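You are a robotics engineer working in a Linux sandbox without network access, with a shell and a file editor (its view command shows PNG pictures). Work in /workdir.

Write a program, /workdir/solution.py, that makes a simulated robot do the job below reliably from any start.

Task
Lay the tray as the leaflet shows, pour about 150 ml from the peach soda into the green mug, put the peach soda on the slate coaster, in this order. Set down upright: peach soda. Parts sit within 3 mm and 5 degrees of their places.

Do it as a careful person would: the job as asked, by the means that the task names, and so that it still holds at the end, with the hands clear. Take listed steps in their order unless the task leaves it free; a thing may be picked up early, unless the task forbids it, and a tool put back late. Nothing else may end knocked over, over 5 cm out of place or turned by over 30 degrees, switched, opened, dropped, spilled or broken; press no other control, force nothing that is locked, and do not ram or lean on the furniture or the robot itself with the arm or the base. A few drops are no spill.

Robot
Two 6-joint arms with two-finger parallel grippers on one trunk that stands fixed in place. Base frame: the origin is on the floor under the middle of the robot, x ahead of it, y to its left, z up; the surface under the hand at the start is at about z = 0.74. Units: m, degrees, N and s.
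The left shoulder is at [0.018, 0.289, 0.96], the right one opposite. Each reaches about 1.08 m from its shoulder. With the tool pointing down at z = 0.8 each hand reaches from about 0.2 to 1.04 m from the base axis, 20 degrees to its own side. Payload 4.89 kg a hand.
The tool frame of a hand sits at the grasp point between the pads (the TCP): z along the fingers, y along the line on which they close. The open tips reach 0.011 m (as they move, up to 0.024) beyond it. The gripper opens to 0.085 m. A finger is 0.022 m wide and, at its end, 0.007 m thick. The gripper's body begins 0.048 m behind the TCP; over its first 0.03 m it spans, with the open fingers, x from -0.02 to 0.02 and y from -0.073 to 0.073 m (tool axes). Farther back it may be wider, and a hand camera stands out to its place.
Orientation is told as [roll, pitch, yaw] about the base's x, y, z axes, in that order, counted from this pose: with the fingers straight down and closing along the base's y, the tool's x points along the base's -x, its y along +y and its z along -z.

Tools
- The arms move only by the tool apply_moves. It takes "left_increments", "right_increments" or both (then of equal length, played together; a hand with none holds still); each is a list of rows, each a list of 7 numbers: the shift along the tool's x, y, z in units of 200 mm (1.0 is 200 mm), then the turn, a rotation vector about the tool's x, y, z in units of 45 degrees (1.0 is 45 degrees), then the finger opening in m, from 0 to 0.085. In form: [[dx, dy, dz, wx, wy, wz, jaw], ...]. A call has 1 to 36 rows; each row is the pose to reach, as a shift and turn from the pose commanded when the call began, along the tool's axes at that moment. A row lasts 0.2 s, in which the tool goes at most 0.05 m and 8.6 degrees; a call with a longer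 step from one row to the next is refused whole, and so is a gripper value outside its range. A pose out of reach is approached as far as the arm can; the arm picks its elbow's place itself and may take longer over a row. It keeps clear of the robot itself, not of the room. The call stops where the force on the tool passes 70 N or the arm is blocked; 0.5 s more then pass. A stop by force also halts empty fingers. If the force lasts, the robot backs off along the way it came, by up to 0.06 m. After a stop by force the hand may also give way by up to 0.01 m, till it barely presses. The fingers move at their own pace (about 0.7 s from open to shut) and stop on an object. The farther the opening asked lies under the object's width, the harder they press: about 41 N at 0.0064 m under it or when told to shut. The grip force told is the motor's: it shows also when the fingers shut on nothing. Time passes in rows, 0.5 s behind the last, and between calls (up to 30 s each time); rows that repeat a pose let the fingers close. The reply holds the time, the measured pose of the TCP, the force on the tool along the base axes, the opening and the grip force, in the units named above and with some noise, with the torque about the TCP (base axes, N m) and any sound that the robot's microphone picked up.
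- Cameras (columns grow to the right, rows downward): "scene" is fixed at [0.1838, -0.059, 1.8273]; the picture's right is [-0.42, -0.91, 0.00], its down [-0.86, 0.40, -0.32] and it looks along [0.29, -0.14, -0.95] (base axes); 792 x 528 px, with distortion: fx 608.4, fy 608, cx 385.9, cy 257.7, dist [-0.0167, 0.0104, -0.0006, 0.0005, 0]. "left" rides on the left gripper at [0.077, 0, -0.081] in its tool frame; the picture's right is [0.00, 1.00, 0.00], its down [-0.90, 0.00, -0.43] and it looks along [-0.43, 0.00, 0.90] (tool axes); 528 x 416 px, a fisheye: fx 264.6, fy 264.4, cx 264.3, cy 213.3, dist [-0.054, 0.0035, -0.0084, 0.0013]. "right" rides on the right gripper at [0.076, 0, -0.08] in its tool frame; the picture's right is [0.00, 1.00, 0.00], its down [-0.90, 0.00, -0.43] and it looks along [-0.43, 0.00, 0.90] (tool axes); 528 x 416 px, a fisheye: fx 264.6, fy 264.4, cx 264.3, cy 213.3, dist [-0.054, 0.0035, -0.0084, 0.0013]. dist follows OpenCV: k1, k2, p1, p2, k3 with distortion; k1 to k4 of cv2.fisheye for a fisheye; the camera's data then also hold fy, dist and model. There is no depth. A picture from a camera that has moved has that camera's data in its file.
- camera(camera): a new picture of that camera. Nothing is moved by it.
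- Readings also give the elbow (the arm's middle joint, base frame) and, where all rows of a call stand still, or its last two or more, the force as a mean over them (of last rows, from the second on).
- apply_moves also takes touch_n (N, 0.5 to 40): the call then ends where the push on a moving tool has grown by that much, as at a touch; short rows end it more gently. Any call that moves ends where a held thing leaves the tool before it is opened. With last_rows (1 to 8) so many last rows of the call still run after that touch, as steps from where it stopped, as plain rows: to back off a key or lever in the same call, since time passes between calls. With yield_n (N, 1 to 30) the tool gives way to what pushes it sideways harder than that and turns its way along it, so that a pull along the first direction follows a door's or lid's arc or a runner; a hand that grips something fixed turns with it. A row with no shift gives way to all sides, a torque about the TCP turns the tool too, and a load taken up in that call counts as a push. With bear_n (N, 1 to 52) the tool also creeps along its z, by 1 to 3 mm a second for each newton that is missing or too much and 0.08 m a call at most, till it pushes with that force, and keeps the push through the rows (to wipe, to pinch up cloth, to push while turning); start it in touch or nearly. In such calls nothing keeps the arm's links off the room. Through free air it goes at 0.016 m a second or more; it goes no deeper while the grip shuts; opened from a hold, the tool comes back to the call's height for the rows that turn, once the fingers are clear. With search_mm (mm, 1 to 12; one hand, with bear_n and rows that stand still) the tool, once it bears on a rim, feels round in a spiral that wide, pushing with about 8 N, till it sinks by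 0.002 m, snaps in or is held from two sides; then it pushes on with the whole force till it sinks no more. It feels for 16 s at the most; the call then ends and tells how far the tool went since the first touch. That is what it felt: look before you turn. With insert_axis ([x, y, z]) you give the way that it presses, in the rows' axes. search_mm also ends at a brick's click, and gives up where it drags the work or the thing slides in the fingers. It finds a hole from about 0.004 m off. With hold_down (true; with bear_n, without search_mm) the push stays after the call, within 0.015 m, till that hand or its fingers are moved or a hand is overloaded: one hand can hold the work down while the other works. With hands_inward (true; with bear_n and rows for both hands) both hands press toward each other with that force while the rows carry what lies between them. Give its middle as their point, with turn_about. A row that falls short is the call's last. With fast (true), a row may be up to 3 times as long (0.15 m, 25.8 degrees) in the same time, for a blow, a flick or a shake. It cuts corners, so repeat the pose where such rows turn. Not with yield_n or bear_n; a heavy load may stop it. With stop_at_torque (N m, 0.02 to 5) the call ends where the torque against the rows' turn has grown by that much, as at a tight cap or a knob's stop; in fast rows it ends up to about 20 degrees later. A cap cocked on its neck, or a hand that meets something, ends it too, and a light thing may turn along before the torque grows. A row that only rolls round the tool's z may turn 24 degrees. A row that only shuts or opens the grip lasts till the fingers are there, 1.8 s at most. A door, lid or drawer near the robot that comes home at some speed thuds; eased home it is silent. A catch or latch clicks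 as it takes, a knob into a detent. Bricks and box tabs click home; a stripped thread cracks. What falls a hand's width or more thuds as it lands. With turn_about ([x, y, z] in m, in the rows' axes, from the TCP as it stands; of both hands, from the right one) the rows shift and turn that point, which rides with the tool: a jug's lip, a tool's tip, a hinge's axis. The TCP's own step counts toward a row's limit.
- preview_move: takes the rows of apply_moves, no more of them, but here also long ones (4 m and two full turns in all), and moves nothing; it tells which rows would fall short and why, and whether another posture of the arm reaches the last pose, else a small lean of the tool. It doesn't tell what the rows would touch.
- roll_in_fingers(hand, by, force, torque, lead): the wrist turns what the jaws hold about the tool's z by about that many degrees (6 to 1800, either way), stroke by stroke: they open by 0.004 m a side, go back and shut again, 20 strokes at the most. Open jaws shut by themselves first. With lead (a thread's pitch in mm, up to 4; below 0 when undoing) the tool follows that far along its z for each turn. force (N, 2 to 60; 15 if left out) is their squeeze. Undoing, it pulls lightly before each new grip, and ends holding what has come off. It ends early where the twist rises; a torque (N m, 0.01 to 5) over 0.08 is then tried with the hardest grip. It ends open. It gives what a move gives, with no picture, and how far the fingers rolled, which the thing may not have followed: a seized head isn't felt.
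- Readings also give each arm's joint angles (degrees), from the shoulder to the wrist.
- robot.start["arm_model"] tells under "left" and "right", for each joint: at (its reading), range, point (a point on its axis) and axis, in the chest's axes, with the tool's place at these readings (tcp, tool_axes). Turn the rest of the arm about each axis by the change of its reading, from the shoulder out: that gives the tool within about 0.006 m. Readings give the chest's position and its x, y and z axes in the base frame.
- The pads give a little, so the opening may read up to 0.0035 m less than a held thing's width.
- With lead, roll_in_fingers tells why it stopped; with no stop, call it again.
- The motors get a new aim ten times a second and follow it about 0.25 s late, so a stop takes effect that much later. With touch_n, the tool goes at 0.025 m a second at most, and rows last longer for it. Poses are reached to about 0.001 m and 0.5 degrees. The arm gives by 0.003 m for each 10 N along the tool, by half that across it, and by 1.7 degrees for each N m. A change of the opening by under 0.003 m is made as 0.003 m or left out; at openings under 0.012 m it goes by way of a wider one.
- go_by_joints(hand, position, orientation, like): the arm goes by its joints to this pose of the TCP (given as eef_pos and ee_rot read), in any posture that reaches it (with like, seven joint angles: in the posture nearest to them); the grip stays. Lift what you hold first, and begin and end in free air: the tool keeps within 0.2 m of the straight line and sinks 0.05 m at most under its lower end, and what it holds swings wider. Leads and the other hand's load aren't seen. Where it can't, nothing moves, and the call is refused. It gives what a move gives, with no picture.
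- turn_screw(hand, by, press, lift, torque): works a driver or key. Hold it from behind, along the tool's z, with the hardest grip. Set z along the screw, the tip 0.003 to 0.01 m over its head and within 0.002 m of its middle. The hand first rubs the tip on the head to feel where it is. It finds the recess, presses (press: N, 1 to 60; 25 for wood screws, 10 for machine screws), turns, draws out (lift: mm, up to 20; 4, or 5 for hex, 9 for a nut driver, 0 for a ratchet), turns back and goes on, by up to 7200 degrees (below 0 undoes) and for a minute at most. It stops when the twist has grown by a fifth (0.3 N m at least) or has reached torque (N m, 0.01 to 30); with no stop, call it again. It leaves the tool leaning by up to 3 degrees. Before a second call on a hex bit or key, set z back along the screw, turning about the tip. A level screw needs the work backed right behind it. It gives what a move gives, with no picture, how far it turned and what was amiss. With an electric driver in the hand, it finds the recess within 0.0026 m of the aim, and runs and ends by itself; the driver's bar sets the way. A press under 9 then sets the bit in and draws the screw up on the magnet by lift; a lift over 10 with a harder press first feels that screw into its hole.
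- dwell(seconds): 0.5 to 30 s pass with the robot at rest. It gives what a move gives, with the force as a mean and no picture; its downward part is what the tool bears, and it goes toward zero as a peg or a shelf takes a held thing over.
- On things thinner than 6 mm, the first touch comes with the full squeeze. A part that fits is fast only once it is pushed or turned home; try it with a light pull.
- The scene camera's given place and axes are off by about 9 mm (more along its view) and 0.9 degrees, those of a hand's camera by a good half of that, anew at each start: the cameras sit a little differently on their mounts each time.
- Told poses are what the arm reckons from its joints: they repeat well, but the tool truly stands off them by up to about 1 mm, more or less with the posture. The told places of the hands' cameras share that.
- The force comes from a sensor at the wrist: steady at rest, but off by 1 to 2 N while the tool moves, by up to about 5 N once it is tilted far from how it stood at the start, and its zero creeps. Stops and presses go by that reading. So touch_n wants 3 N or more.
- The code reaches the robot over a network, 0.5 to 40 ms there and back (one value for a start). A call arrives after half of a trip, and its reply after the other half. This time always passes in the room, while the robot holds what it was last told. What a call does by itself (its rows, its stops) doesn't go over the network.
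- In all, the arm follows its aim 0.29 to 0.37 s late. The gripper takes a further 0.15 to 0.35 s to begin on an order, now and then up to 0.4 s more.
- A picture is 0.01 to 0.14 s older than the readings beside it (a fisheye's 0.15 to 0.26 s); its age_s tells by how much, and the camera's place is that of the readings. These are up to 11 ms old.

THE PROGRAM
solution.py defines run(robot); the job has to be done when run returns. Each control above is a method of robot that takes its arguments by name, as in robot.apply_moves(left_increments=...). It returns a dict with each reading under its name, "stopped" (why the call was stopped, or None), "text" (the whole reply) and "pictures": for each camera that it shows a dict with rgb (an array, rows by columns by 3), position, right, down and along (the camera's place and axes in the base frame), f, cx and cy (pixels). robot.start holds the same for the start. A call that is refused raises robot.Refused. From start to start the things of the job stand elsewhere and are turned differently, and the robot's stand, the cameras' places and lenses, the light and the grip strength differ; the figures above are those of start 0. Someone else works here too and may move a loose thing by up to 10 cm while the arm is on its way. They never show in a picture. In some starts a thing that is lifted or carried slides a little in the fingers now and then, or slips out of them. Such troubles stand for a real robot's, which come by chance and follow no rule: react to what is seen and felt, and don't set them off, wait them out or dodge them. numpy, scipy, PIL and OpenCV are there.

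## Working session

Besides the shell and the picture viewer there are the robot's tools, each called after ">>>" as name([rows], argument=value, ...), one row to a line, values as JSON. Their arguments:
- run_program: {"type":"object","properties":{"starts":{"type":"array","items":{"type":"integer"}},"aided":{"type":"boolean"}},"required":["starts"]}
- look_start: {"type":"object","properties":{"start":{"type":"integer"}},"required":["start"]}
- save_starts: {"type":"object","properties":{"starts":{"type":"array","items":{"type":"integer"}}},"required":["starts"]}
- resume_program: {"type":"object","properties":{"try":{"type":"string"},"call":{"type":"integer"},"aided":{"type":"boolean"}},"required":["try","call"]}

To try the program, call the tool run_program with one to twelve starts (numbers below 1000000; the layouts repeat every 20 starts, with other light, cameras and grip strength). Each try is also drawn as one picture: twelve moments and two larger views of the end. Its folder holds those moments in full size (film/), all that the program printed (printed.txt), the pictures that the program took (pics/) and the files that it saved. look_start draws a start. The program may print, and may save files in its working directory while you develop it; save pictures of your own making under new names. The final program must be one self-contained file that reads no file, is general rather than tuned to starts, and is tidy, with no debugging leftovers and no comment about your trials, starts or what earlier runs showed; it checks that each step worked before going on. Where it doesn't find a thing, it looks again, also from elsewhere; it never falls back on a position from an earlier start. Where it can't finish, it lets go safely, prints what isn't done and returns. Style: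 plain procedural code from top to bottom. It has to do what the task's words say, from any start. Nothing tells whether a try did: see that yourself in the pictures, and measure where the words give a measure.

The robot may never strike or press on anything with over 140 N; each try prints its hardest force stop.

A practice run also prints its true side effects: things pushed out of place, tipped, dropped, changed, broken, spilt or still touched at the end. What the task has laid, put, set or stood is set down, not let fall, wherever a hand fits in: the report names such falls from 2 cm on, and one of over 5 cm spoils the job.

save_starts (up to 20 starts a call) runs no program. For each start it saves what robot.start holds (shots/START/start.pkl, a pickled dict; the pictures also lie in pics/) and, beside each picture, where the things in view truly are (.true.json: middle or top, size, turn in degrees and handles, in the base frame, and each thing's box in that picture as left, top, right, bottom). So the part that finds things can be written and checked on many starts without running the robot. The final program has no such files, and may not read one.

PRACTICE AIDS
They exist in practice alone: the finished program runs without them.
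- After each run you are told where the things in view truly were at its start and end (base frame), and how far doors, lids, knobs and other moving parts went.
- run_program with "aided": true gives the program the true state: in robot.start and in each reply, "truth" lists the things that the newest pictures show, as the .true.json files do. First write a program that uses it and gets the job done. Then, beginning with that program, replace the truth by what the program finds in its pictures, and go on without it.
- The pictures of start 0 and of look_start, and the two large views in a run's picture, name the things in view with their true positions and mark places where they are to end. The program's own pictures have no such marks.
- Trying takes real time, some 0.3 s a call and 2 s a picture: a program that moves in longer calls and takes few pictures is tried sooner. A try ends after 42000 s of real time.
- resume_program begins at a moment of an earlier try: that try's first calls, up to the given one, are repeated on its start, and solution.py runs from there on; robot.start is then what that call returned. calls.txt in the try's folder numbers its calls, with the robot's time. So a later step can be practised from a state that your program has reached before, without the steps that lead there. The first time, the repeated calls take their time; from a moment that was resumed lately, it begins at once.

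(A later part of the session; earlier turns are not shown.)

```bash
cd /workdir/dev && cat p4_find.py p5_arm.py
```

```text
# ---------------------------------------------------------------- what the things look like

# Hue (degrees), saturation and brightness (the table's is 1), each from and to.
COLOURS = {"wood": (29.5, 42, 0.36, 0.72, 0.3, 1.5), "cork": (14, 29.5, 0.38, 0.72, 0.2, 1.2),
           "orange": (16, 34, 0.72, 1, 0.6, 3), "red": (-15, 13, 0.45, 1, 0.3, 3),
           "blue": (205, 240, 0.25, 1, 0.08, 1.2), "green": (112, 150, 0.2, 1, 0.2, 1.3),
           "lime": (65, 110, 0.28, 1, 0.45, 1.6), "teal": (148, 200, 0.08, 0.45, 0.4, 1.4),
           "dark": (-60, 300, 0, 0.3, 0.12, 0.5), "steel": (-60, 300, 0, 0.36, 0.1, 0.7)}

CORK, WOOD = np.array([1.8, -3.0, 1.2]), np.array([1.1, 0.0, -0.6])
STICK_LENGTH, STICK_RADIUS = {"straw": 0.160, "stirrer": 0.141, "pick": 0.093}, 0.004
STICK_HEADS = {"stirrer": ((0.009, 0.129), (0.009, 0.136), (0.005, 0.141)),
               "pick": ((0.0075, 0.077), (0.0075, 0.090), (0.004, 0.093))}
BLOCK_HALF, BLOCK_HEIGHT, BLOCK_HOLES, BLOCK_FLOOR = (0.025, 0.07), 0.036, (-0.05, 0.0, 0.05), 0.006
MUG_HEIGHT, MUG_RIM, POT_HEIGHT, SAUCER_FLOOR, LID_PLUG, LID_HEIGHT = 0.088, 0.035, 0.05, 0.004, 0.008, 0.032
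LIME_RADIUS, DISH_HEIGHT, COASTER_HEIGHT = 0.024, 0.04, 0.008
BOTTLE_RADIUS, BOTTLE_HEIGHT, BOTTLE_MOUTH = 0.032, 0.214, 0.012


def ring(radius, height, count=12):
    return radius * heading(np.arange(count) * 360 / count) + height * UP


def patch(xs, ys, height):
    return np.array([(x, y, height) for x in xs for y in ys], float)


def frame(half_x, half_y, height):
    across = (-0.8, -0.4, 0.0, 0.4, 0.8)
    return np.r_[patch((-half_x, half_x), half_y * np.array(across), height),
                 patch(half_x * np.array(across), (-half_y, half_y), height)]


def on_leaflet(spots):
    """Points on the leaning leaflet from (to the left, up the sheet), counted from under its plan view."""
    return np.array([((up - 0.065) / 2, left, 0.004 + 0.866 * up) for left, up in spots])


def lime_arc(side, angles):
    angles = np.radians(angles)
    return np.stack([LIME_RADIUS * np.sin(angles), side + 0 * angles, LIME_RADIUS * np.cos(angles)], -1)


def lying_looks(colour, name):
    """Probes for a stick of one colour that lies along x, with its middle at the origin."""
    along = STICK_LENGTH[name] * np.array([0, -0.47, 0.47, -0.35, 0.35, -0.24, 0.24, -0.12, 0.12])
    shaft, beside = patch(along, [0], 0.005), patch(along, (-0.013, 0.013), 0.005)
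    return range(0, 360, 5), (colour, 1.2, shaft), (colour, -1.2, beside)


# For each kind of thing: the turns to try, then probes as (colour, weight, points in its own axes).
# A thing's origin is the middle of its foot; the lime's is its centre.
LOOKS = {
    "tray": (range(-45, 46, 15),
             ("wood", 1, patch((0, -0.08, -0.04, 0.04, 0.08), (0, -0.15, -0.1, -0.05, 0.05, 0.1, 0.15), 0.02)),
             ("wood", -1, frame(0.105, 0.175, 0.015))),
    "leaflet": (range(-36, 37, 4),
                ("wood", 0.5, on_leaflet([(a, b) for a in (0, -0.04, 0.04) for b in (0.065, 0.044, 0.084)])),
                ("wood", 0.5, on_leaflet([(0.105, 0.055), (0.07, 0.05), (0.28, 0.18), (0.3, 0.19), (0.33, 0.195),
                                          (0.295, 0.064), (0.315, 0.064)])),
                ("wood", -1, on_leaflet([(a, b) for a in (-0.03, 0, 0.03, 0.08, 0.11) for b in (0.025, 0.1)]))),
    "saucer": ((0,), ("cork", 1, np.r_[ring(0, 0.01, 1), ring(0.018, 0.012, 6), ring(0.034, 0.016)]),
               ("cork", -1, ring(0.048, 0.012))),
    "pot": ((0,), ("blue", 1, ring(0.028, POT_HEIGHT, 16)), ("blue", -1, ring(0.04, POT_HEIGHT))),
    "lid": ((0,), ("wood", 1, np.r_[ring(0, 0.03, 1), ring(0.015, 0.013, 6), ring(0.026, 0.013)]),
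            ("wood", -2, ring(0.04, 0.011))),
    "mug": ((0,), ("green", 0.7, np.r_[ring(0, MUG_HEIGHT, 1), ring(0.015, MUG_HEIGHT, 6), ring(0.029, MUG_HEIGHT)]),
            ("green", 0.3, ring(0.012, 0.045, 6)), ("green", -0.7, ring(0.046, MUG_HEIGHT)),
            ("green", -1.5, ring(0.09, 0.05))),
    "lime": (range(-90, 90, 15), ("lime", 1, lime_arc(0.0, [0, -15, 15, -30, 30, -45, 45, -60, 60]) * 0.93),
             ("lime", -0.5, np.r_[lime_arc(-0.008, [-40, 0, 40]), lime_arc(0.008, [-40, 0, 40])]),
             ("lime", -0.5, ring(0.033, 0.0))),
    "block": (range(-90, 90, 12), ("wood", 1, patch((0, -0.019, 0.019), (0, -0.064, -0.03, 0.03, 0.064), BLOCK_HEIGHT)),
              ("wood", -1, frame(0.036, 0.081, 0.03)), ("wood", -1, frame(0.06, 0.1, 0.02))),
    "coaster": (range(-45, 45, 15), ("dark", 1, np.r_[ring(0, 0.008, 1), frame(0.048, 0.048, COASTER_HEIGHT)]),
                ("dark", -2, frame(0.066, 0.066, 0.005))),
    "bottle": ((0,), ("teal", 0.8, np.r_[ring(0, 0.165, 1), ring(0.018, 0.162, 8), ring(0.007, 0.182, 4)]),
               ("teal", 0.3, ring(0.015, 0.03, 6)), ("teal", -1, ring(0.048, 0.165)), ("green", -1, ring(0.0, 0.1, 1))),
    "straw": lying_looks("steel", "straw"),
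    "stirrer": (*lying_looks("orange", "stirrer"), ("orange", 0.3, ring(0.006, 0.005, 6) + 0.062 * X)),
    "pick": (range(0, 360, 6), ("red", 0.6, ring(0.004, 0.005, 4)), ("red", -1, ring(0.016, 0.005, 6)),
             ("wood", 0.4, patch(np.linspace(-0.078, -0.02, 5), [0], 0.005)),
             ("wood", -0.4, patch(np.linspace(-0.078, -0.02, 5), (-0.01, 0.01), 0.005))),
}


def saucer_outline(eye):
    inner = circle_edge(0.016 * UP, 0.0356, -LIGHT)
    return np.r_[rim_edge(eye, 0.039, 0.016, CORK), inner[inner[:, 2] @ eye > 0.02]]


def pot_outline(eye):
    inner = circle_edge(POT_HEIGHT * UP, 0.0273, -LIGHT)
    return np.r_[rim_edge(eye, 0.0309, POT_HEIGHT, -WARM - LIGHT), inner[inner[:, 2] @ eye > 0.02]]


def lid_outline(eye):
    under = circle_edge(0.009 * UP, 0.0308, WOOD, 72)
    return np.r_[rim_edge(eye, 0.0308, 0.0133, ANY, 72), under[under[:, 2] @ eye > 0.0308]]


def mug_outline(eye):
    across = unit(np.cross(X, eye - [0.05, 0.0, 0.073]))
    bar = patch(np.linspace(0.042, 0.058, 8), (0,), 0.073)
    handle = [edge_points(bar + side * 0.0045 * across, X, side * across, GREEN) for side in (-1, 1)]
    return np.concatenate([circle_edge(MUG_HEIGHT * UP, 0.037, -LIGHT, 40),
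                           circle_edge(MUG_HEIGHT * UP, 0.0338, LIGHT, 40), *handle])


def lime_outline(eye):
    facing = np.degrees(np.arctan2(eye[0], eye[2]))
    spread = np.degrees(np.arccos(LIME_RADIUS / max(np.hypot(eye[0], eye[2]), LIME_RADIUS)))
    parts = []
    for side in (-1, 1):
        arc = lime_arc(side * 0.0035, facing + spread * np.linspace(-0.75, 0.75, 16))
        end = lime_arc(np.linspace(-0.002, 0.002, 4), np.full(4, facing + side * spread))
        parts += [edge_points(arc, np.cross(Y, unit(arc)), side * Y, PEEL),
                  edge_points(end, Y, unit(end * [1, 0, 1]), PEEL)]
    return np.concatenate(parts)


def head_edge(eye, profile, mix):
    """Silhouette of a stick's head, given as rings of (radius, height), without the side of its shaft."""
    points = np.concatenate([ring(radius, height, 32) for radius, height in profile])
    sight = unit(points.mean(0) - eye)
    across = unit(np.cross(sight, UP))
    angles = np.radians(np.linspace(-100, 100, 16))[:, None]
    outward = np.sin(angles) * across + np.cos(angles) * np.cross(across, sight)
    return edge_points(points[np.argmax(outward @ unit(points - eye).T, 1)], np.cross(sight, outward), outward, mix)


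def end_edge(eye, height, outward):
    """The edge that the straw's end shows against what lies behind it."""
    toward = np.sign((eye - height * UP) @ -outward) * heading(bearing(eye) + np.linspace(-30, 30, 4))
    return edge_points(height * UP + STICK_RADIUS * toward, np.cross(UP, toward), outward, ANY)


def straw_outline(eye):
    length = STICK_LENGTH["straw"]
    if eye[2] - length > 0.8 * norm(eye[:2]):
        return circle_edge(length * UP, 0.0031, -0.4 * LIGHT, 16)
    return np.r_[shaft_edge(eye, STICK_RADIUS, 0.005, length - 0.005, ANY, 20),
                 end_edge(eye, 0, -UP), end_edge(eye, length, UP)]


def stirrer_outline(eye):
    return np.r_[head_edge(eye, STICK_HEADS["stirrer"], RED), shaft_edge(eye, STICK_RADIUS, 0.035, 0.1, RED)]


def pick_outline(eye):
    head = np.r_[head_edge(eye, STICK_HEADS["pick"], RED), shaft_edge(eye, 0.0075, 0.079, 0.088, RED, 3)]
    if eye[2] - STICK_LENGTH["pick"] > 0.8 * norm(eye[:2]):
        return head
    return np.r_[head, shaft_edge(eye, STICK_RADIUS, 0.003, 0.065, ANY, 14)]


def near_edge(eye, radius, height, outward, mix, spread=50):
    """The part of a ring round an upright cylinder that faces the eye."""
    around = heading(bearing(eye) + np.linspace(-spread, spread, 14))
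    return edge_points(radius * around + height * UP, np.cross(UP, around), outward, mix)


def held_bottle_outline(eye):
    """The bottle's body, squeezed by the jaws, as the camera of the holding hand sees it."""
    bands = [near_edge(eye, BOTTLE_RADIUS, height, UP, mix, 35)
             for height, mix in ((0.0811, -RED), (0.0959, RED), (0.1376, LIGHT), (0.1429, RED))]
    return np.concatenate([shaft_edge(eye, 0.0288, 0.035, 0.065, ANY, 7),
                           near_edge(eye, 0.024, 0.0022, -UP, 2 * GREEN, 35), *bands])


def bottle_outline(eye):
    """The bands of the label and the ring on the neck. From steeply above, the narrow bands don't show."""
    if eye[2] < 0.11 and norm(eye[:2]) < 0.125:
        return held_bottle_outline(eye)
    parts = [near_edge(eye, BOTTLE_RADIUS, 0.0963, UP, -LIGHT), near_edge(eye, BOTTLE_RADIUS, 0.138, UP, LIGHT)]
    if norm(eye[:2]) > 0.7 * (eye[2] - 0.11):
        parts += [shaft_edge(eye, BOTTLE_RADIUS, 0.084, 0.094, RED, 4),
                  shaft_edge(eye, BOTTLE_RADIUS, 0.1, 0.134, WARM, 6),
                  near_edge(eye, BOTTLE_RADIUS, 0.0816, UP, -RED), near_edge(eye, BOTTLE_RADIUS, 0.1433, UP, RED)]
    if eye[2] > BOTTLE_HEIGHT + 0.05:
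        collar = circle_edge(0.197 * UP, 0.016, LIGHT, 32)
        parts.append(collar[collar[:, 2] @ heading(bearing(eye)) > -0.3])
    return np.concatenate(parts)


def block_outline(eye):
    return box_edge(eye, BLOCK_HALF, BLOCK_HEIGHT, WARM)


def coaster_outline(eye):
    return box_edge(eye, (0.055, 0.055), COASTER_HEIGHT, -LIGHT)


OUTLINES = {"tray": tray_outline, "saucer": saucer_outline, "pot": pot_outline, "lid": lid_outline,
            "mug": mug_outline, "lime": lime_outline, "block": block_outline, "coaster": coaster_outline,
            "straw": straw_outline, "stirrer": stirrer_outline, "pick": pick_outline, "bottle": bottle_outline}


# ---------------------------------------------------------------- finding things

def thin_mask(view):
    """Where a picture shows a narrow stripe that is darker or less warm than what lies on both its sides."""
    layers = np.dstack([view["image"][..., 2], view["image"] @ (1.5 * WARM)])
    return cv2.morphologyEx(layers, cv2.MORPH_BLACKHAT, np.ones((13, 13), np.uint8)).max(2) > 0.2


def colour_mask(view, colour):
    if colour not in view["masks"]:
        hsv = cv2.cvtColor(view["image"], cv2.COLOR_RGB2HSV)
        hsv[..., 0] = wrap(hsv[..., 0] - 120) + 120
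        low, high = np.reshape(COLOURS[colour], (3, 2)).T
        inside = ((hsv >= low) & (hsv <= high)).all(2) & (colour != "steel" or thin_mask(view))
        view["masks"][colour] = cv2.GaussianBlur(inside.astype(np.float32), (0, 0), 1.0)
    return view["masks"][colour]


def colour_share(views, colour, points):
    """For each row of points: how many of those in view have the colour. Steep, near views count most."""
    hits, seen, most = 0.0, 0.0, 0.0
    for view in views:
        pixels = project(view, points)
        sight = camera_pose(view)[0] - points[:, 0]
        weight = np.abs(sight[:, 2]) / norm(sight) ** 4
        visible = sample(open_mask(view), pixels)
        hits = hits + weight * (visible * sample(colour_mask(view, colour), pixels)).mean(1)
        seen = seen + weight * visible.mean(1)
        most = np.maximum(most, weight)
    return hits / np.maximum(seen, np.maximum(most * 0.4 / len(views), 2.0))


def likeness(kind, views, guesses, level):
    """How well the views show a thing at each guess of (x, y, turn)."""
    origins = np.c_[guesses[:, :2], np.full(len(guesses), level)]
    axes = turn(UP, guesses[:, 2]).transpose(0, 2, 1)
    return sum(weight * colour_share(views, colour, origins[:, None] + points @ axes)
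               for colour, weight, points in LOOKS[kind][1:])


def grid(*values):
    return np.stack(np.meshgrid(*values, indexing="ij"), -1).reshape(-1, len(values)).astype(float)


def likely_places(kind, views, level, middle, span, count=4):
    """The places within span of middle whose colours best suit a thing, as (likeness, place), best first."""
    turns, (colour, _, points) = LOOKS[kind][:2]
    step = 0.016 if kind == "tray" else 0.005 if kind in ("lime", *STICK_LENGTH) else 0.008
    spots = grid(*(np.arange(m - s, m + s + 1e-6, step) for m, s in zip(middle, np.broadcast_to(span, 2))), [level])
    cue = points if len(turns) == 1 else points[:1]
    share = np.concatenate([colour_share(views, colour, part[:, None] + cue[::4])
                            for part in np.array_split(spots, len(spots) // 20000 + 1)])
    spots = spots[np.argsort(-share)[:min(np.sum(share > 0.25), 1500)]]
    guesses = np.array([(x, y, angle) for x, y, _ in spots for angle in turns])
    scores = np.concatenate([[], *(likeness(kind, views, guesses[k:k + 20000], level)
                                   for k in range(0, len(guesses), 20000))])
    found = []
    while len(found) < count and np.any(scores > 0.15):
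        guess = guesses[np.argmax(scores)]
        scores[norm(guesses[:, :2] - guess[:2]) < 0.05] = 0.0
        for size in (1.0, 0.35):
            shifts = size * step * np.linspace(-1, 1, 5)
            spins = size * turns.step * np.linspace(-0.6, 0.6, 5) if len(turns) > 1 else [0]
            near = guess + grid(shifts, shifts, spins)
            fine = likeness(kind, views, near, level)
            guess = near[fine > fine.max() - 0.01].mean(0)
        found.append((float(fine.max()), (np.r_[guess[:2], level], turn(UP, guess[2]))))
    return sorted(found, key=lambda entry: -entry[0])


def with_handle(place, views):
    """The mug's place, turned so that its x points along the handle."""
    angles = np.arange(0, 360, 2.0)
    axes = turn(UP, angles).transpose(0, 2, 1)
    bar = np.array([(0.045, 0, 0.073), (0.053, 0, 0.073), (0.061, 0, 0.07), (0.066, 0, 0.06), (0.066, 0, 0.045)])
    beside = np.r_[bar + 0.011 * Y, bar - 0.011 * Y]
    score = colour_share(views, "green", place[0] + bar @ axes)
    score -= 0.7 * colour_share(views, "green", place[0] + beside @ axes)
    score = sum(np.roll(score, shift) for shift in range(-2, 3)) / 5
    return (place[0], turn(UP, angles[np.argmax(score)])), score.max()


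def clearest(views, point, count):
    """The views that show a point from closest by."""
    def distance(view):
        shown = sample(open_mask(view), project(view, point + ring(0.03, 0.03))[None]).mean()
        return norm(camera_pose(view)[0] - point) + (1 - shown)
    return sorted(views, key=distance)[:count]


def find(kind, views, level, middle, span):
    """All places near middle where the views show a thing of this kind, the surest first."""
    found = []
    for score, place in likely_places(kind, views, level, middle, span):
        share, near = 1.0, clearest(views, place[0], 2)
        if kind == "bottle":
            place, share = fit_outline(bottle_outline, place, views, reaches=(14, 7, 4, 2.5))
        elif kind in OUTLINES:
            place, share = fit_outline(OUTLINES[kind], place, near, reaches=(20, 8, 4, 2.5)[kind != "tray":])
        if kind == "mug":
            place, handle = with_handle(place, views)
            place, share = fit_outline(mug_outline, place, near, reaches=(4, 2.5))
            share *= handle > 0.15
        if min(score, share) > 0.35 and score + share > 1.15:
            found.append((score + share, place))
    return [place for _, place in sorted(found, key=lambda entry: -entry[0])]


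# ---------------------------------------------------------------- reach and clearance

# Upright cylinders (x, y, radius, top) that cover each thing.
POSTS = {
    "tray": [*((x, y, 0.005, TRAY_WALL) for x in (-0.086, 0.086) for y in np.linspace(-0.156, 0.156, 27)),
             *((x, y, 0.005, TRAY_WALL) for y in (-0.156, 0.156) for x in np.linspace(-0.074, 0.074, 13)),
             *((x, y, SOCKET_RADIUS, SOCKET_TOP) for x, y in SOCKETS.values())],
    "leaflet": [(x, y, 0.018, z)
                for x, y, z in on_leaflet(grid(np.linspace(-0.05, 0.35, 14), np.linspace(0.03, 0.3, 8)))],
    "saucer": [(0, 0, 0.039, 0.016)], "pot": [(0, 0, 0.031, POT_HEIGHT)], "dish": [(0, 0, 0.073, DISH_HEIGHT)],
    "lid": [(0, 0, 0.031, 0.014), (0, 0, 0.008, LID_HEIGHT)], "coaster": [(0, 0, 0.07, COASTER_HEIGHT)],
    "mug": [(0, 0, 0.037, MUG_HEIGHT), (0.047, 0, 0.009, 0.078), (0.063, 0, 0.009, 0.078)],
    "lime": [(x, 0, 0.006, LIME_RADIUS) for x in np.linspace(-0.018, 0.018, 5)],
    "block": [(0, y, 0.03, BLOCK_HEIGHT) for y in np.linspace(-0.048, 0.048, 5)],
    "straw": [(0, 0, 0.005, STICK_LENGTH["straw"])], "stirrer": [(0, 0, 0.01, STICK_LENGTH["stirrer"])],
    "pick": [(0, 0, 0.008, STICK_LENGTH["pick"])],
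    "bottle": [(0, 0, BOTTLE_RADIUS, 0.175), (0, 0, 0.017, BOTTLE_HEIGHT)],
}


def kind_of(name):
    return name.split()[-1]


def arm_joints(hand, poses):
    """For each pose: the elbow, the forearm's end, the two wrist joints and the arm's heading."""
    base, along = arm_base(hand), tool_axes(poses)[:, :, 2]
    wrist = poses[:, :3] - HAND_LENGTH * along
    facing = arm_heading(hand, wrist)
    left = heading(facing + 90)
    knuckle = wrist - WRIST_LINK * unit(np.cross(along, left))
    end = knuckle + SIDE[hand] * WRIST_ASIDE * left
    span, forward = norm(end - base)[:, None], unit(end - base)
    part = np.minimum((span ** 2 + UPPER_ARM ** 2 - FOREARM ** 2) / (2 * span), UPPER_ARM)
    elbow = base + part * forward + np.sqrt(UPPER_ARM ** 2 - part ** 2) * np.cross(forward, left)
    return elbow, end, knuckle, wrist, facing


def slack(hand, poses):
    """How far (m) each pose lies within what the arm can reach; negative where it lies outside."""
    _, end, knuckle, wrist, facing = arm_joints(hand, poses)
    out, along = end - arm_base(hand), tool_axes(poses)[:, :, 2]
    outward = np.minimum(SIDE[hand] * wrap(bearing(along) - facing), 90)
    fold = norm(along[:, :2]) * np.sin(np.radians(outward))
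    over_base = np.interp(wrist[:, 2], [0.98, 1.05], [0.0, 0.06])
    stretch = [0.805 - norm(out), norm(out) - 0.23 + over_base, (out * heading(facing)).sum(1) - 0.17 + over_base / 3]
    body = [np.minimum(joint[:, 0] - 0.22, norm((joint - arm_base(OTHER[hand]))[:, :2]) - 0.33)
            for joint in (wrist, knuckle)]
    twist = np.abs(poses[:, 3] - facing) + 0.6 * np.abs(poses[:, 4])
    return np.min([*stretch, *body, 0.3 * (0.79 - fold), 0.4 * (0.935 + fold), 0.002 * (167 - twist)], 0)


def hand_balls(opening):
    """Balls (x, y, z, radius) that cover the gripper and its camera, in the tool's axes."""
    half, tip = opening / 2, fingertip(opening)
    finger = np.array([(-0.007, half + 0.0035, tip - 0.004, 0.005), (0.007, half + 0.0035, tip - 0.004, 0.005),
                       (0, half + 0.004, tip - 0.022, 0.012), (0, half + 0.012, tip - 0.045, 0.016),
                       (0, 0.03 + 0.55 * half, -0.066, 0.022), (0, 0.018, -0.07, 0.025), (0, 0.04, -0.095, 0.025)])
    body = [(0, 0, -0.115, 0.043), (0, 0, -0.155, 0.042), (0, 0, -0.195, 0.045),
            (0.082, 0, -0.093, 0.028), (0.055, 0, -0.12, 0.025)]
    return np.r_[finger, finger * [1, -1, 1, 1], body]


def load_balls(hand):
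    """Small balls on the outside of what a hand holds, in the tool's axes."""
    if hand not in state["load"]:
        return np.zeros((0, 4))
    name, (point, axes) = state["load"][hand]
    spots = np.concatenate([ring(radius, height, 6) + [x, y, 0] for x, y, radius, top in POSTS[kind_of(name)]
                            for height in np.linspace(-top if name == "lime" else 0, top, 2 + int(top / 0.05))])
    return np.c_[point + spots @ axes.T, np.full(len(spots), 0.002)]


def arm_balls(hand, poses, tool_balls):
    """Centres (for each pose) and radii of balls that cover the tool and the arm up to the elbow."""
    elbow, end, knuckle, wrist, _ = arm_joints(hand, poses)
    links = [wrist, knuckle, (knuckle + end) / 2, *(end + part * (elbow - end) for part in np.linspace(0, 1, 6))]
    tool = poses[:, None, :3] + tool_balls[:, :3] @ tool_axes(poses).transpose(0, 2, 1)
    return np.concatenate([tool, np.stack(links, 1)], 1), np.r_[tool_balls[:, 3], [0.06] * 4, [0.052] * 4, 0.08]


def posts_in_room(ignoring):
    held = [name for name, _ in state["load"].values()]
    posts = [np.zeros((1, 4))]
    for name, (point, axes) in state["things"].items():
        if name not in ignoring and name not in held:
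            own = np.array(POSTS[kind_of(name)], float)
            posts.append(np.c_[point + own[:, [0, 1, 3]] @ axes.T, own[:, 2]])
    return np.concatenate(posts)


def clearance(hand, poses, tool_balls, ignoring=(), other_poses=None):
    """For each pose, the gap (m) between the arm and the things or the other arm."""
    centres, radii = arm_balls(hand, poses, tool_balls)
    spots, posts = centres.reshape(-1, 3), posts_in_room(ignoring)
    aside, above = cdist(spots[:, :2], posts[:, :2]) - posts[:, 3], spots[:, 2:] - posts[:, 2]
    gaps = np.sqrt((np.maximum(aside, 0) ** 2 + np.maximum(above, 0) ** 2).min(1))
    other = OTHER[hand]
    other_poses = current_pose(other)[None] if other_poses is None else other_poses
    others, sizes = arm_balls(other, other_poses, np.r_[hand_balls(state["jaw"][other]), load_balls(other)])
    apart = (cdist(spots, others.reshape(-1, 3)) - np.tile(sizes, len(others))).min(1)
    return (np.minimum(gaps, apart - 0.02).reshape(len(poses), -1) - radii).min(1)


def awkwardness(hand, poses, opening, ignoring, rise):
    """How ill each pose suits for work, with the way to it from rise away. From 100 on it can't be done."""
    stages = [poses + np.c_[part * np.broadcast_to(rise, (len(poses), 3)), np.zeros((len(poses), 3))]
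              for part in (0.0, 0.5, 1.0)]
    parked = parking(OTHER[hand])[None]
    room = np.min([clearance(hand, stage, hand_balls(opening), ignoring, parked) for stage in stages], 0)
    reach = np.min([slack(hand, stage) for stage in stages], 0)
    twist = np.abs(poses[:, 3] - arm_joints(hand, poses)[4])
    return (np.interp(room, [0.0, 0.001, 0.012, 0.04], [100, 20, 3, 0])
            + np.interp(reach, [0.0, 0.001, 0.012, 0.04], [100, 4, 0.5, 0]) + twist / 120)


def facing_poses(hand, poses):
    """The same poses, with their yaws counted as the wrist can turn."""
    facing = arm_joints(hand, poses)[4]
    return np.c_[poses[:, :3], facing + wrap(poses[:, 3] - facing), poses[:, 4:]]


def within_reach(hand, pose, least=0.003, span=0.4):
    """A pose drawn in or pushed out, by up to span, as far as the arm's reach needs it."""
    outward = unit((pose[:3] - arm_base(hand)) * [1, 1, 0])
    poses = np.array([shifted(pose, out * outward) for out in sorted(np.arange(-span, span + 0.005, 0.01), key=abs)])
    return poses[np.argmax(slack(hand, poses) > least)]


def raised_to(hand, pose, level):
    least = min(slack(hand, pose[None])[0], 0.002) - 0.002
    return within_reach(hand, shifted(pose, max(level - pose[2], 0.0) * UP), least, 0.12)


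def plain_ways(ends):
    for up, over in ends:
        yield [up, over]
        for ahead in (-0.08, 0.1):
            yield [up, shifted((up + over) / 2, ahead * X), over]


def detours(ends):
    """Ever wider ways with two bends."""
    chance = np.random.default_rng(0)
    for spread in np.linspace(0.3, 1.0, 2000):
        up, over = ends[chance.integers(len(ends))]
        bends = np.outer([0.25, 0.75], over - up) + spread * chance.normal(0, [0.2, 0.2, 0, 30, 0, 0], (2, 6))
        yield [up, *(up + bends), over]


def holds_bottle(hand):
    return hand in state["load"] and state["load"][hand][0] == "bottle"


def route(hand, start, goal):
    """Corners of the lowest clear way up, across and down to a goal."""
    balls = np.r_[hand_balls(WIDE if hand not in state["load"] else state["jaw"][hand]), load_balls(hand)]
    least = min(slack(hand, np.array([start, goal])).min(), 0.0) - 0.005
    ends = [(raised_to(hand, start, level), raised_to(hand, goal, level))
            for level in max(start[2], goal[2]) + np.arange(0.0, 0.36, 0.02)]
    best, best_room = None, 0.003
    for ways in (plain_ways(ends), detours(ends)):
        for way in ways:
            across = np.r_[way[0][None], sample_path(way, 0.02, 8)]
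            room = clearance(hand, across, balls).min() if slack(hand, across).min() > least else 0.0
            if room > best_room:
                best, best_room = [*way, goal], room
            if room > (0.055 if holds_bottle(hand) else 0.025):
                break
        if best:
            return best
    raise RuntimeError(f"there is no clear way for the {hand} hand")


def travel(hand, goal, **options):
    go(hand, route(hand, current_pose(hand), goal), eased=holds_bottle(hand), **options)


def parking(hand):
    """A pose out of the way, in which a held bottle stays upright."""
    lean = current_pose(hand)[4] if holds_bottle(hand) else 0.0
    wrist = pose_at([0.36, 0.7 * SIDE[hand], 1.1 + HAND_LENGTH], 30 * SIDE[hand], lean)
    return shifted(wrist, HAND_LENGTH * tool_axes(wrist)[:, 2])


def park(hand):
    if norm(measured(hand)[0] - parking(hand)[:3]) > 0.02:
        travel(hand, parking(hand))


def look_from(hand, pose):
    state["jaw"][hand] = WIDE
    travel(hand, pose, rest=3)
    return take_view(hand)


def look_down(hand, point, level=1.03, yaw=0.0):
    """A view from above a point, or from as near to that as the hand gets."""
    park(OTHER[hand])
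    return look_from(hand, within_reach(hand, pose_at([*point[:2], level], yaw)))
```

```bash
cd /workdir/dev && cat p6_look.py && sed -n 1,300p p7_lay.py
```

```text
# ---------------------------------------------------------------- keeping track of the things

WHOLE_TABLE = (0.68, 0.0), (0.42, 0.75)
LOOKOUTS = [(hand, x, y * SIDE[hand]) for x, y in ((0.5, 0.42), (0.55, 0.12), (0.78, 0.42), (0.75, 0.14))
            for hand in HANDS]
ROUND = ("saucer", "mug", "pot", "lid", "bottle")


def is_free(name, place):
    """Whether a thing can stand at a place, given where the others are."""
    for other, there in state["things"].items():
        x, y, z = relative(there, place)[0]
        if other == "leaflet":
            taken = x > -0.04 and -0.07 < y < 0.37
        elif other == "tray":
            taken = z < RECESS_FLOOR / 2 and abs(x) < TRAY_HALF[0] and abs(y) < TRAY_HALF[1]
        else:
            taken = kind_of(other) in ROUND and np.hypot(x, y) < 0.04 and abs(z) < 0.003
        if taken and other != name:
            return False
    return True


def note_sticks(views):
    """Tell by their heads' colours which stick stands in which hole of the block."""
    holes = [combined(state["things"]["block"], (np.array([0, y, BLOCK_FLOOR]), np.eye(3))) for y in BLOCK_HOLES]
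    for name, colour in (("stirrer", "orange"), ("pick", "red"), ("straw", "dark")):
        if name not in state["taken"]:
            heads = np.array([point + ring(0.003, STICK_LENGTH[name] - 0.006, 4) for point, _ in holes])
            state["things"][name] = holes.pop(int(np.argmax(colour_share(views, colour, heads))))


def note(name, place, views):
    """Remember a thing's place, and the places of what goes with it."""
    things = state["things"]
    if name == "tray":
        for part in state["laid"]:
            things[part] = combined(place, relative(things["tray"], things[part]))
    things[name] = place
    if name == "block":
        note_sticks(views)
    if name == "lime" and name not in state["taken"]:
        things["dish"] = np.r_[place[0][:2], TABLE], np.eye(3)


def spot(name, views, middle, span, level=None):
    """Search the views for a thing. Returns whether it was found."""
    level = TABLE + DISH_HEIGHT * (name == "lime") if level is None else level
    places = [place for place in find(kind_of(name), views, level, middle, span) if is_free(name, place)]
    if places:
        note(name, places[0], views)
    return bool(places)


def refined(name, place, views):
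    """A thing's place fitted to the views, and how well it fits. A standing stick may lean in its hole."""
    outline = OUTLINES[kind_of(name)]
    if name in STICK_LENGTH and not is_lying(place):
        return search_outline(outline, place, views, np.diag([0.0005, 0.0005, 0, 0.03, 0.03, 0]))
    rise = np.diag([0, 0, 0.0005 * (name in ("bottle", "tray")), 0, 0, 0])
    return fit_outline(outline, place, views, ON_TABLE / 5 + rise)


def still_there(name, views, least=0.55):
    """Refine a thing's place. Returns False where the views don't show it about there."""
    place, share = refined(name, state["things"][name], views)
    if share > least:
        note(name, place, views)
    return share > least


def look_around(what, found, views):
    """Add views from elsewhere till found(views) is true."""
    for hand, x, y in LOOKOUTS:
        if views and found(views):
            return
        if hand not in state["load"]:
            views.append(look_down(hand, (x, y), 1.08))
    if not found(views):
        raise RuntimeError(f"the {what} was not found")


def spot_tray_roughly(views):
    for score, place in likely_places("tray", views, TABLE, *WHOLE_TABLE, count=1):
        if score > 0.55:
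            state["things"]["tray"] = place
            return True
    return False


def calibrate_on_tray(hand, views):
    """Look at the tray from several sides and find the hand camera's true place from that."""
    side = SIDE[hand]
    for level in (1.0, 1.04):
        x, y, _ = state["things"]["tray"][0]
        for out, yaw in ((0.08, -100), (0.03, 0), (0.08, 80)):
            views.append(look_from(hand, pose_at([x - 0.04, y + side * out, level + 0.02 * (yaw != 0)], side * yaw)))
        for some in (views, views[-3:]):
            state["mount"][hand] = np.zeros(6)
            spot_tray_roughly(some[-3:])
            tray, share = calibrate(hand, some, state["things"]["tray"])
            if share > 0.75:
                state["things"]["tray"] = tray
                return
    raise RuntimeError(f"the {hand} camera could not be calibrated on the tray")


def survey():
    """Calibrate both hand cameras and find every thing of the job."""
    things = state["things"]
    look_around("tray", spot_tray_roughly, [make_view(hand, state["reply"]["pictures"][hand]) for hand in HANDS])
    x, y, _ = things["tray"][0]
    own = {hand: [look_from(hand, pose_at([x - 0.08, y + 0.36 * SIDE[hand], 1.08]))] for hand in HANDS}
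    calibrate_on_tray("left", own["left"])
    park("left")
    calibrate_on_tray("right", own["right"])
    views = own["left"] + own["right"]
    behind_tray = things["tray"][0][:2] + [0.27, -0.15], (0.17, 0.3)
    look_around("leaflet", lambda seen: spot("leaflet", seen, *behind_tray), views)
    for name in ("bottle", "block", "mug", "left saucer", "right saucer", "pot", "lid", "lime", "coaster"):
        look_around(name, lambda seen: spot(name, seen, *WHOLE_TABLE), views)
    things["right saucer"], things["left saucer"] = sorted([things[name] for name in RECESSES], key=lambda p: p[0][1])


def find_again(hand, name, views):
    """Search for a thing that has been moved: first near by, then all over the table."""
    name = "block" if name in STICK_LENGTH else name
    point = state["things"][name][0]
    if spot(name, views, point[:2], 0.13):
        return
    if hand not in state["load"] and spot(name, [look_down(hand, point)], point[:2], 0.2):
        return
    look_around(name, lambda seen: spot(name, seen[-2:], *WHOLE_TABLE), [])


# ---------------------------------------------------------------- choosing a grip

# For each kind: its width in the jaws; the openings before and in the grip; the height of the pinch on
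# it and the pinch's distance from the fingertips; how deep it sinks into its seat, and how much of that
# may seem to be missing; the hand's yaws relative to it; the turns that make no difference to it; the
# leans of the hand to choose from.
Grip = namedtuple("Grip", "width wide tight height depth seat play yaws turns leans")
ALL_ROUND, FROM_ABOVE = tuple(range(0, 360, 15)), (0, 15, 30)
GRIPS = {"saucer": Grip(0.078, WIDE, 0.073, 0.012, 0.006, 0.005, 0.002, ALL_ROUND, ALL_ROUND, (0, 15)),
         "mug": Grip(0.0735, WIDE, 0.067, 0.078, 0.018, 0.012, 0.005, (165, 180, 195), (0,), FROM_ABOVE),
         "pot": Grip(0.062, WIDE, 0.056, 0.037, 0.015, 0.012, 0.005, ALL_ROUND, ALL_ROUND, FROM_ABOVE),
         "lime": Grip(0.0067, 0.035, 0.0063, 0.014, 0.009, 0.024, 0.006, (0, 180), (0, 180), FROM_ABOVE),
         "lid": Grip(0.016, 0.045, 0.011, 0.025, 0.008, 0.008, 0.005, ALL_ROUND, ALL_ROUND, (0, 15)),
         "straw": Grip(0.008, 0.035, 0.003, 0.147, 0.018, 0.026, 0.012, ALL_ROUND, ALL_ROUND, FROM_ABOVE),
         "stirrer": Grip(0.018, 0.04, 0.013, 0.132, 0.015, 0.026, 0.012, ALL_ROUND, ALL_ROUND, FROM_ABOVE),
         "pick": Grip(0.015, 0.04, 0.010, 0.084, 0.012, 0.026, 0.012, ALL_ROUND, ALL_ROUND, FROM_ABOVE),
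         "bottle": Grip(0.0575, WIDE, 0.051, 0.088, 0.015, 0.0, 0.015, ALL_ROUND, ALL_ROUND, (65,))}
SHAFT_GRIP = GRIPS["straw"]._replace(wide=0.03)
# Lean and yaw, in a lying stick's axes, of the grips from which the hand can stand it up.
LYING_GRIPS = ((45, [0]), (55, [0]), (65, [0]), (75, [0]), (-65, [180]), (-75, [180]))
BASES = {"mug": ("left saucer", SAUCER_FLOOR * UP), "pot": ("right saucer", SAUCER_FLOOR * UP),
         "lime": ("mug", MUG_RIM * X + MUG_HEIGHT * UP), "lid": ("pot", (POT_HEIGHT - LID_PLUG) * UP),
         "bottle": ("coaster", COASTER_HEIGHT * UP)}


def grip_of(name):
    return GRIPS[kind_of(name)]


def goal_of(name):
    """The place where a thing is to end."""
    things = state["things"]
    tray = things["tray"]
    if name in RECESSES:
        return combined(tray, (np.r_[RECESSES[name], RECESS_FLOOR], np.eye(3)))
    if name in SOCKETS:
        return combined(tray, (np.r_[SOCKETS[name], SOCKET_FLOOR], np.eye(3)))
    base, offset = BASES[name]
    point = (things[base][0] + goal_of(base)[0]) / 2 if base in RECESSES else things[base][0]
    return point + tray[1] @ offset, tray[1] @ turn(UP, 90.0 * (name == "mug"))


def grip_poses(hand, grip, place, yaws, lean):
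    """Poses in which a hand grips a thing at a place, for yaws and a lean counted in the thing's own axes.

    A lying stick is pinched with the pads' lower corners.
    """
    point, axes = place
    pinch = point + (grip.height + 0.008 * abs(np.sin(np.radians(lean))) * (grip.depth < 0.01)) * axes[:, 2]
    if tilt_of(place) < 8:
        axes = turn(UP, bearing(axes[:, 0]))
    tools = axes @ turn(UP, yaws) @ turn(Y, -lean) @ FINGERS_DOWN
    down = axes[:, 0] @ tools[0]
    from_tip = 0.011 * np.sign(down[0].round(3)) * X - grip.width / 2 * down if is_lying(place) else -grip.depth * UP
    return facing_poses(hand, np.array([pose_of(pinch - tool @ (fingertip(grip.width) * UP + from_tip), tool)
                                        for tool in tools]))


def way_out(name, poses):
    """The shift that takes open fingers well clear of a thing."""
    return 0.125 * UP - 0.03 * tool_axes(poses)[..., 2] if name == "bottle" else 0.085 * UP


def seats_of(name):
    """A thing itself and what it sits in: the fingers clear these by the way it is gripped."""
    seats = {"mug": ["left saucer"], "pot": ["right saucer"], "lime": ["dish", "mug"], "lid": ["pot"]}
    return name, *seats.get(name, [])


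def grip_costs(hand, name, poses):
    return awkwardness(hand, poses, grip_of(name).wide, seats_of(name), way_out(name, poses))


def plan_grip(name, place, blocked=()):
    """The cost, hand, lean and yaw that suit best both to take a thing and to set it down."""
    grip, options = grip_of(name), []
    ways = LYING_GRIPS if is_lying(place) else [(lean, grip.yaws) for lean in grip.leans]
    for hand in HANDS:
        for lean, yaws in ways:
            poses = grip_poses(hand, grip, place, yaws, lean)
            setting = grip_costs(hand, name, grip_poses(hand, grip, goal_of(name), ALL_ROUND, lean))
            for yaw, pose, cost in zip(yaws, poses, grip_costs(hand, name, poses)):
                cost += min(setting[(yaw + spin) % 360 // 15] for spin in grip.turns)
                cost += 10 * sum(abs(wrap(pose[3] - bad[3], 180)) + 2 * abs(pose[4] - bad[4]) < 35 for bad in blocked)
                cost += 0.12 * (abs(lean) - ways[0][0]) + 4 * (name == "bottle" and hand == "left")
                options.append((cost, hand, lean, yaw))
    return min(options)


# ---------------------------------------------------------------- finding what has fallen

def middle_of(name, place):
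    """The middle of a stick; the foot of any other thing."""
    return place[0] + STICK_LENGTH.get(name, 0.0) / 2 * place[1][:, 2]


def laid_down(name, middle, along):
    """The place of a lying stick, with its x downward."""
    left = unit(np.cross(UP, along))
    return middle - STICK_LENGTH[name] / 2 * along, np.stack([np.cross(left, along), left, along], 1)


def shaft_of(name, place):
    return place[0] + np.outer(np.linspace(0, STICK_LENGTH[name]), place[1][:, 2])


def lies_on_table(name, place):
    return middle_of(name, place)[2] < TABLE + 0.0105


def fallen_guesses(name, views, middle, span):
    """Places where the colours in the views suit a thing that has fallen on the table or the tray."""
    guesses = []
    for level in TABLE + np.array([0.0, TRAY_FLOOR, TRAY_WALL]):
        for _, (point, axes) in likely_places(kind_of(name), views, level, middle, span, count=3):
            if name == "pick":
                guesses += [laid_down(name, point + 0.005 * UP - 0.038 * along, along)
                            for along in heading(bearing(axes[:, 0]) + np.arange(0, 360, 20))]
            elif name in STICK_LENGTH:
                guesses.append(laid_down(name, point + 0.005 * UP, axes[:, 0]))
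            else:
                guesses.append(with_handle((point, axes), views)[0] if name == "mug" else (point, axes))
    return [guess for guess in guesses if is_free(name, guess)]


def fit_fallen(name, guess, views):
    """Fit a thing's outline at any height and slope. Returns the place and how well it fits."""
    if name in STICK_LENGTH and not is_lying(guess):
        return refined(name, guess, views)
    outline = OUTLINES[kind_of(name)]
    place, share = fit_outline(outline, guess, views, np.diag([0.005, 0.005, 0.01, 0.12, 0.12, 0.15]),
                               (9, 6, 4, 2.5), middle_of(name, guess))
    if name in STICK_LENGTH:
        middle, along = middle_of(name, place), place[1][:, 2]
        place = laid_down(name, middle, along)
        if lies_on_table(name, place):
            slope = (GRIPS[name].width / 2 - STICK_RADIUS) / GRIPS[name].height
            middle = np.r_[middle[:2], TABLE + STICK_RADIUS + slope * STICK_LENGTH[name] / 2]
            place, share = refined(name, laid_down(name, middle, unit(heading(bearing(along)) + slope * UP)), views)
        shaft = shaft_of(name, place)
        share *= shaft[:, 2].min() > TABLE - 0.002
        share *= name != "straw" or colour_share(views, "steel", shaft[None])[0] > 0.2
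    elif tilt_of(place) < 8:
        upright = place[0], turn(UP, bearing(place[1][:, 0]))
        place, share = fit_outline(outline, upright, views, ON_TABLE + np.diag([0, 0, 0.005, 0, 0, 0]))
    return place, share * is_free(name, (middle_of(name, place), place[1]))


def best_fallen(name, guesses, views, least):
    fits = sorted([fit_fallen(name, guess, views) for guess in guesses], key=lambda fit: -fit[1])
    return fits[0][0] if fits[0][1] > least else None


def views_round(point):
    """Views of a point from three sides, taken by the nearer hand."""
    hand = min(HANDS, key=lambda side: norm(point - arm_base(side)))
    return [look_down(hand, point - 0.035 * heading(yaw), yaw=yaw)
            for yaw in arm_heading(hand, point) + np.array([-115, 0, 115])]


def find_fallen(hand, name, left_at):
    """Find a thing that has left a hand at a point, however it lies now."""
    things = state["things"]
    known = [things.pop(name), goal_of(name)]

    def found(seen):
        place = best_fallen(name, known + fallen_guesses(name, seen[-1:], *WHOLE_TABLE), seen[-1:], 0.5)
        if place:
            middle = middle_of(name, place)
            views = views_round(middle)
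            place = best_fallen(name, [place, *known, *fallen_guesses(name, views, middle[:2], 0.2)], views, 0.56)
        if place:
            things[name] = place
        return bool(place)

    look_around(name, found, [look_down(hand, left_at)])
    if name == "straw" and is_lying(things[name]):
        both_ways = things[name], laid_down(name, middle_of(name, things[name]), -things[name][1][:, 2])
        things[name] = min(both_ways, key=lambda place: norm(place[0] - left_at))


# ---------------------------------------------------------------- taking

def follow_block(views):
    """Refine the block's place, and with it the places of the sticks in it."""
    things = state["things"]
    block, share = fit_outline(block_outline, things["block"], views, ON_TABLE / 5)
    if share > 0.5:
        for name in set(STICK_LENGTH) - set(state["taken"]):
            things[name] = combined(block, relative(things["block"], things[name]))
        things["block"] = block


def close_in(name, blocked):
    """Bring a hand up to a thing till two views in a row show it there. Returns the hand and its grip pose."""
    things, grip = state["things"], grip_of(name)
    for attempt in range(6):
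        cost, hand, lean, yaw = plan_grip(name, things[name], blocked)
        lying = name in STICK_LENGTH and is_lying(things[name])
        if lying and (cost > (99 if attempt else 15) or not lies_on_table(name, things[name])):
            lay_in_the_open(name)
            continue
        if cost >= 100:
            raise RuntimeError(f"no hand can bring the {name} to its place")
        park(OTHER[hand])
        state["jaw"][hand], planned = grip.wide, things[name][0]
        pose = grip_poses(hand, grip, things[name], [yaw], lean)[0]
        travel(hand, shifted(pose, way_out(name, pose)), rest=3)
        for nearer in (True, False):
            views = [take_view(hand)]
            if name in STICK_LENGTH and name not in state["taken"]:
                follow_block(views)
            if not still_there(name, views, 0.3 if lying else 0.55):
                if name in state["taken"]:
                    find_fallen(hand, name, planned)
                else:
                    find_again(hand, name, views)
                break
            if norm(things[name][0] - planned) > 0.02:
                break
            pose = grip_poses(hand, grip, things[name], [yaw], lean)[0]
            if not nearer:
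                return hand, pose
            go(hand, [shifted(pose, way_out(name, pose) * 0.6)], rest=3)
    raise RuntimeError(f"the {name} could not be seen from close by")


def between_pads(hand, name):
    """A thing's place in the tool's axes once the pads have centred it."""
    point, axes = relative(measured(hand), state["things"][name])
    height, flat = grip_of(name).height, np.array([1.0, 0.0, 1.0])
    up = unit(axes[:, 2] * flat)
    left = unit(np.cross(up, {"mug": axes[:, 0], "lime": axes[:, 0] * flat}.get(name, np.cross(Y, up))))
    return (point + height * axes[:, 2]) * flat - height * up, np.stack([np.cross(left, up), left, up], 1)


def is_holding(hand):
    """Whether the jaws press on something of the width that they were shut for."""
    return reading(hand, "grip_force") > 0.6 and abs(reading(hand, "opening") - state["width"][hand]) < 0.0045


def squeeze(hand, name, grip):
    """Shut the jaws on a thing. The lime's grip is so light that the jaws may stop short of it at first."""
    set_jaw(hand, grip.tight)
    for _ in range(12):
        if name != "lime" or reading(hand, "grip_force") > 1.4:
            return
        set_jaw(hand, grip.width + 0.007)
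        set_jaw(hand, grip.tight)


def grasp(hand, name, grip, pose):
    """Feel down to a grip pose, shut the jaws and lift. Returns whether the hand has got the thing."""
    state["width"][hand] = grip.width
    for _ in range(2):
        touched = move(hand, [shifted(pose, way_out(name, pose) / 2), pose], step=0.005, touch_n=6)
        short = measured(hand)[0][2] - pose[2]
        if not touched or short < 0.003:
            go(hand, [shifted(pose, (short + 0.001) * UP) if touched else pose], rest=1)
            squeeze(hand, name, grip)
            break
    if is_holding(hand):
        state["load"][hand] = name, between_pads(hand, name)
        state["taken"][name] = pose
        go(hand, [shifted(pose, (0.02 + grip.seat) * UP)], step=0.012)
        return True
    set_jaw(hand, grip.wide)
    go(hand, [shifted(pose, way_out(name, pose))], step=0.02)
    return False


def take(name):
    """Grip a thing and lift it clear. Returns the hand that holds it."""
    blocked = []
    for _ in range(4):
        hand, pose = close_in(name, blocked)
        if grasp(hand, name, grip_of(name), pose):
            return hand
        blocked.append(pose)
    raise RuntimeError(f"the {name} could not be gripped")


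def shaft_pinches(hand, name, place):
    """Poses in which a hand pinches a lying stick somewhere along its shaft, and their costs."""
    poses = np.concatenate([grip_poses(hand, SHAFT_GRIP._replace(height=height), place, [yaw], sign * lean)
                            for height in np.arange(0.008, GRIPS[name].height - 0.025, 0.005)
                            for lean in range(45, 136, 15) for sign, yaw in ((1, 0), (-1, 180))])
    costs = [awkwardness(hand, poses, opening, [name], way_out(name, poses)) for opening in (0.012, SHAFT_GRIP.wide)]
    return poses, np.max(costs, 0) + 60 * norm(poses[:, :2] - middle_of(name, place)[:2])


def open_places(name):
    """Places for a lying stick on the spots from which other things were taken, the handiest first."""
    posts = posts_in_room([name])
    places = [laid_down(name, np.r_[pose[:2], TABLE + STICK_RADIUS], along)
              for pose in state["taken"].values() for along in heading(np.arange(120, 241, 30))]
    return sorted((place for place in places if is_free(name, place)
                   and (cdist(shaft_of(name, place)[:, :2], posts[:, :2]) - posts[:, 3]).min() > 0.025),
                  key=lambda place: plan_grip(name, place)[0])
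```

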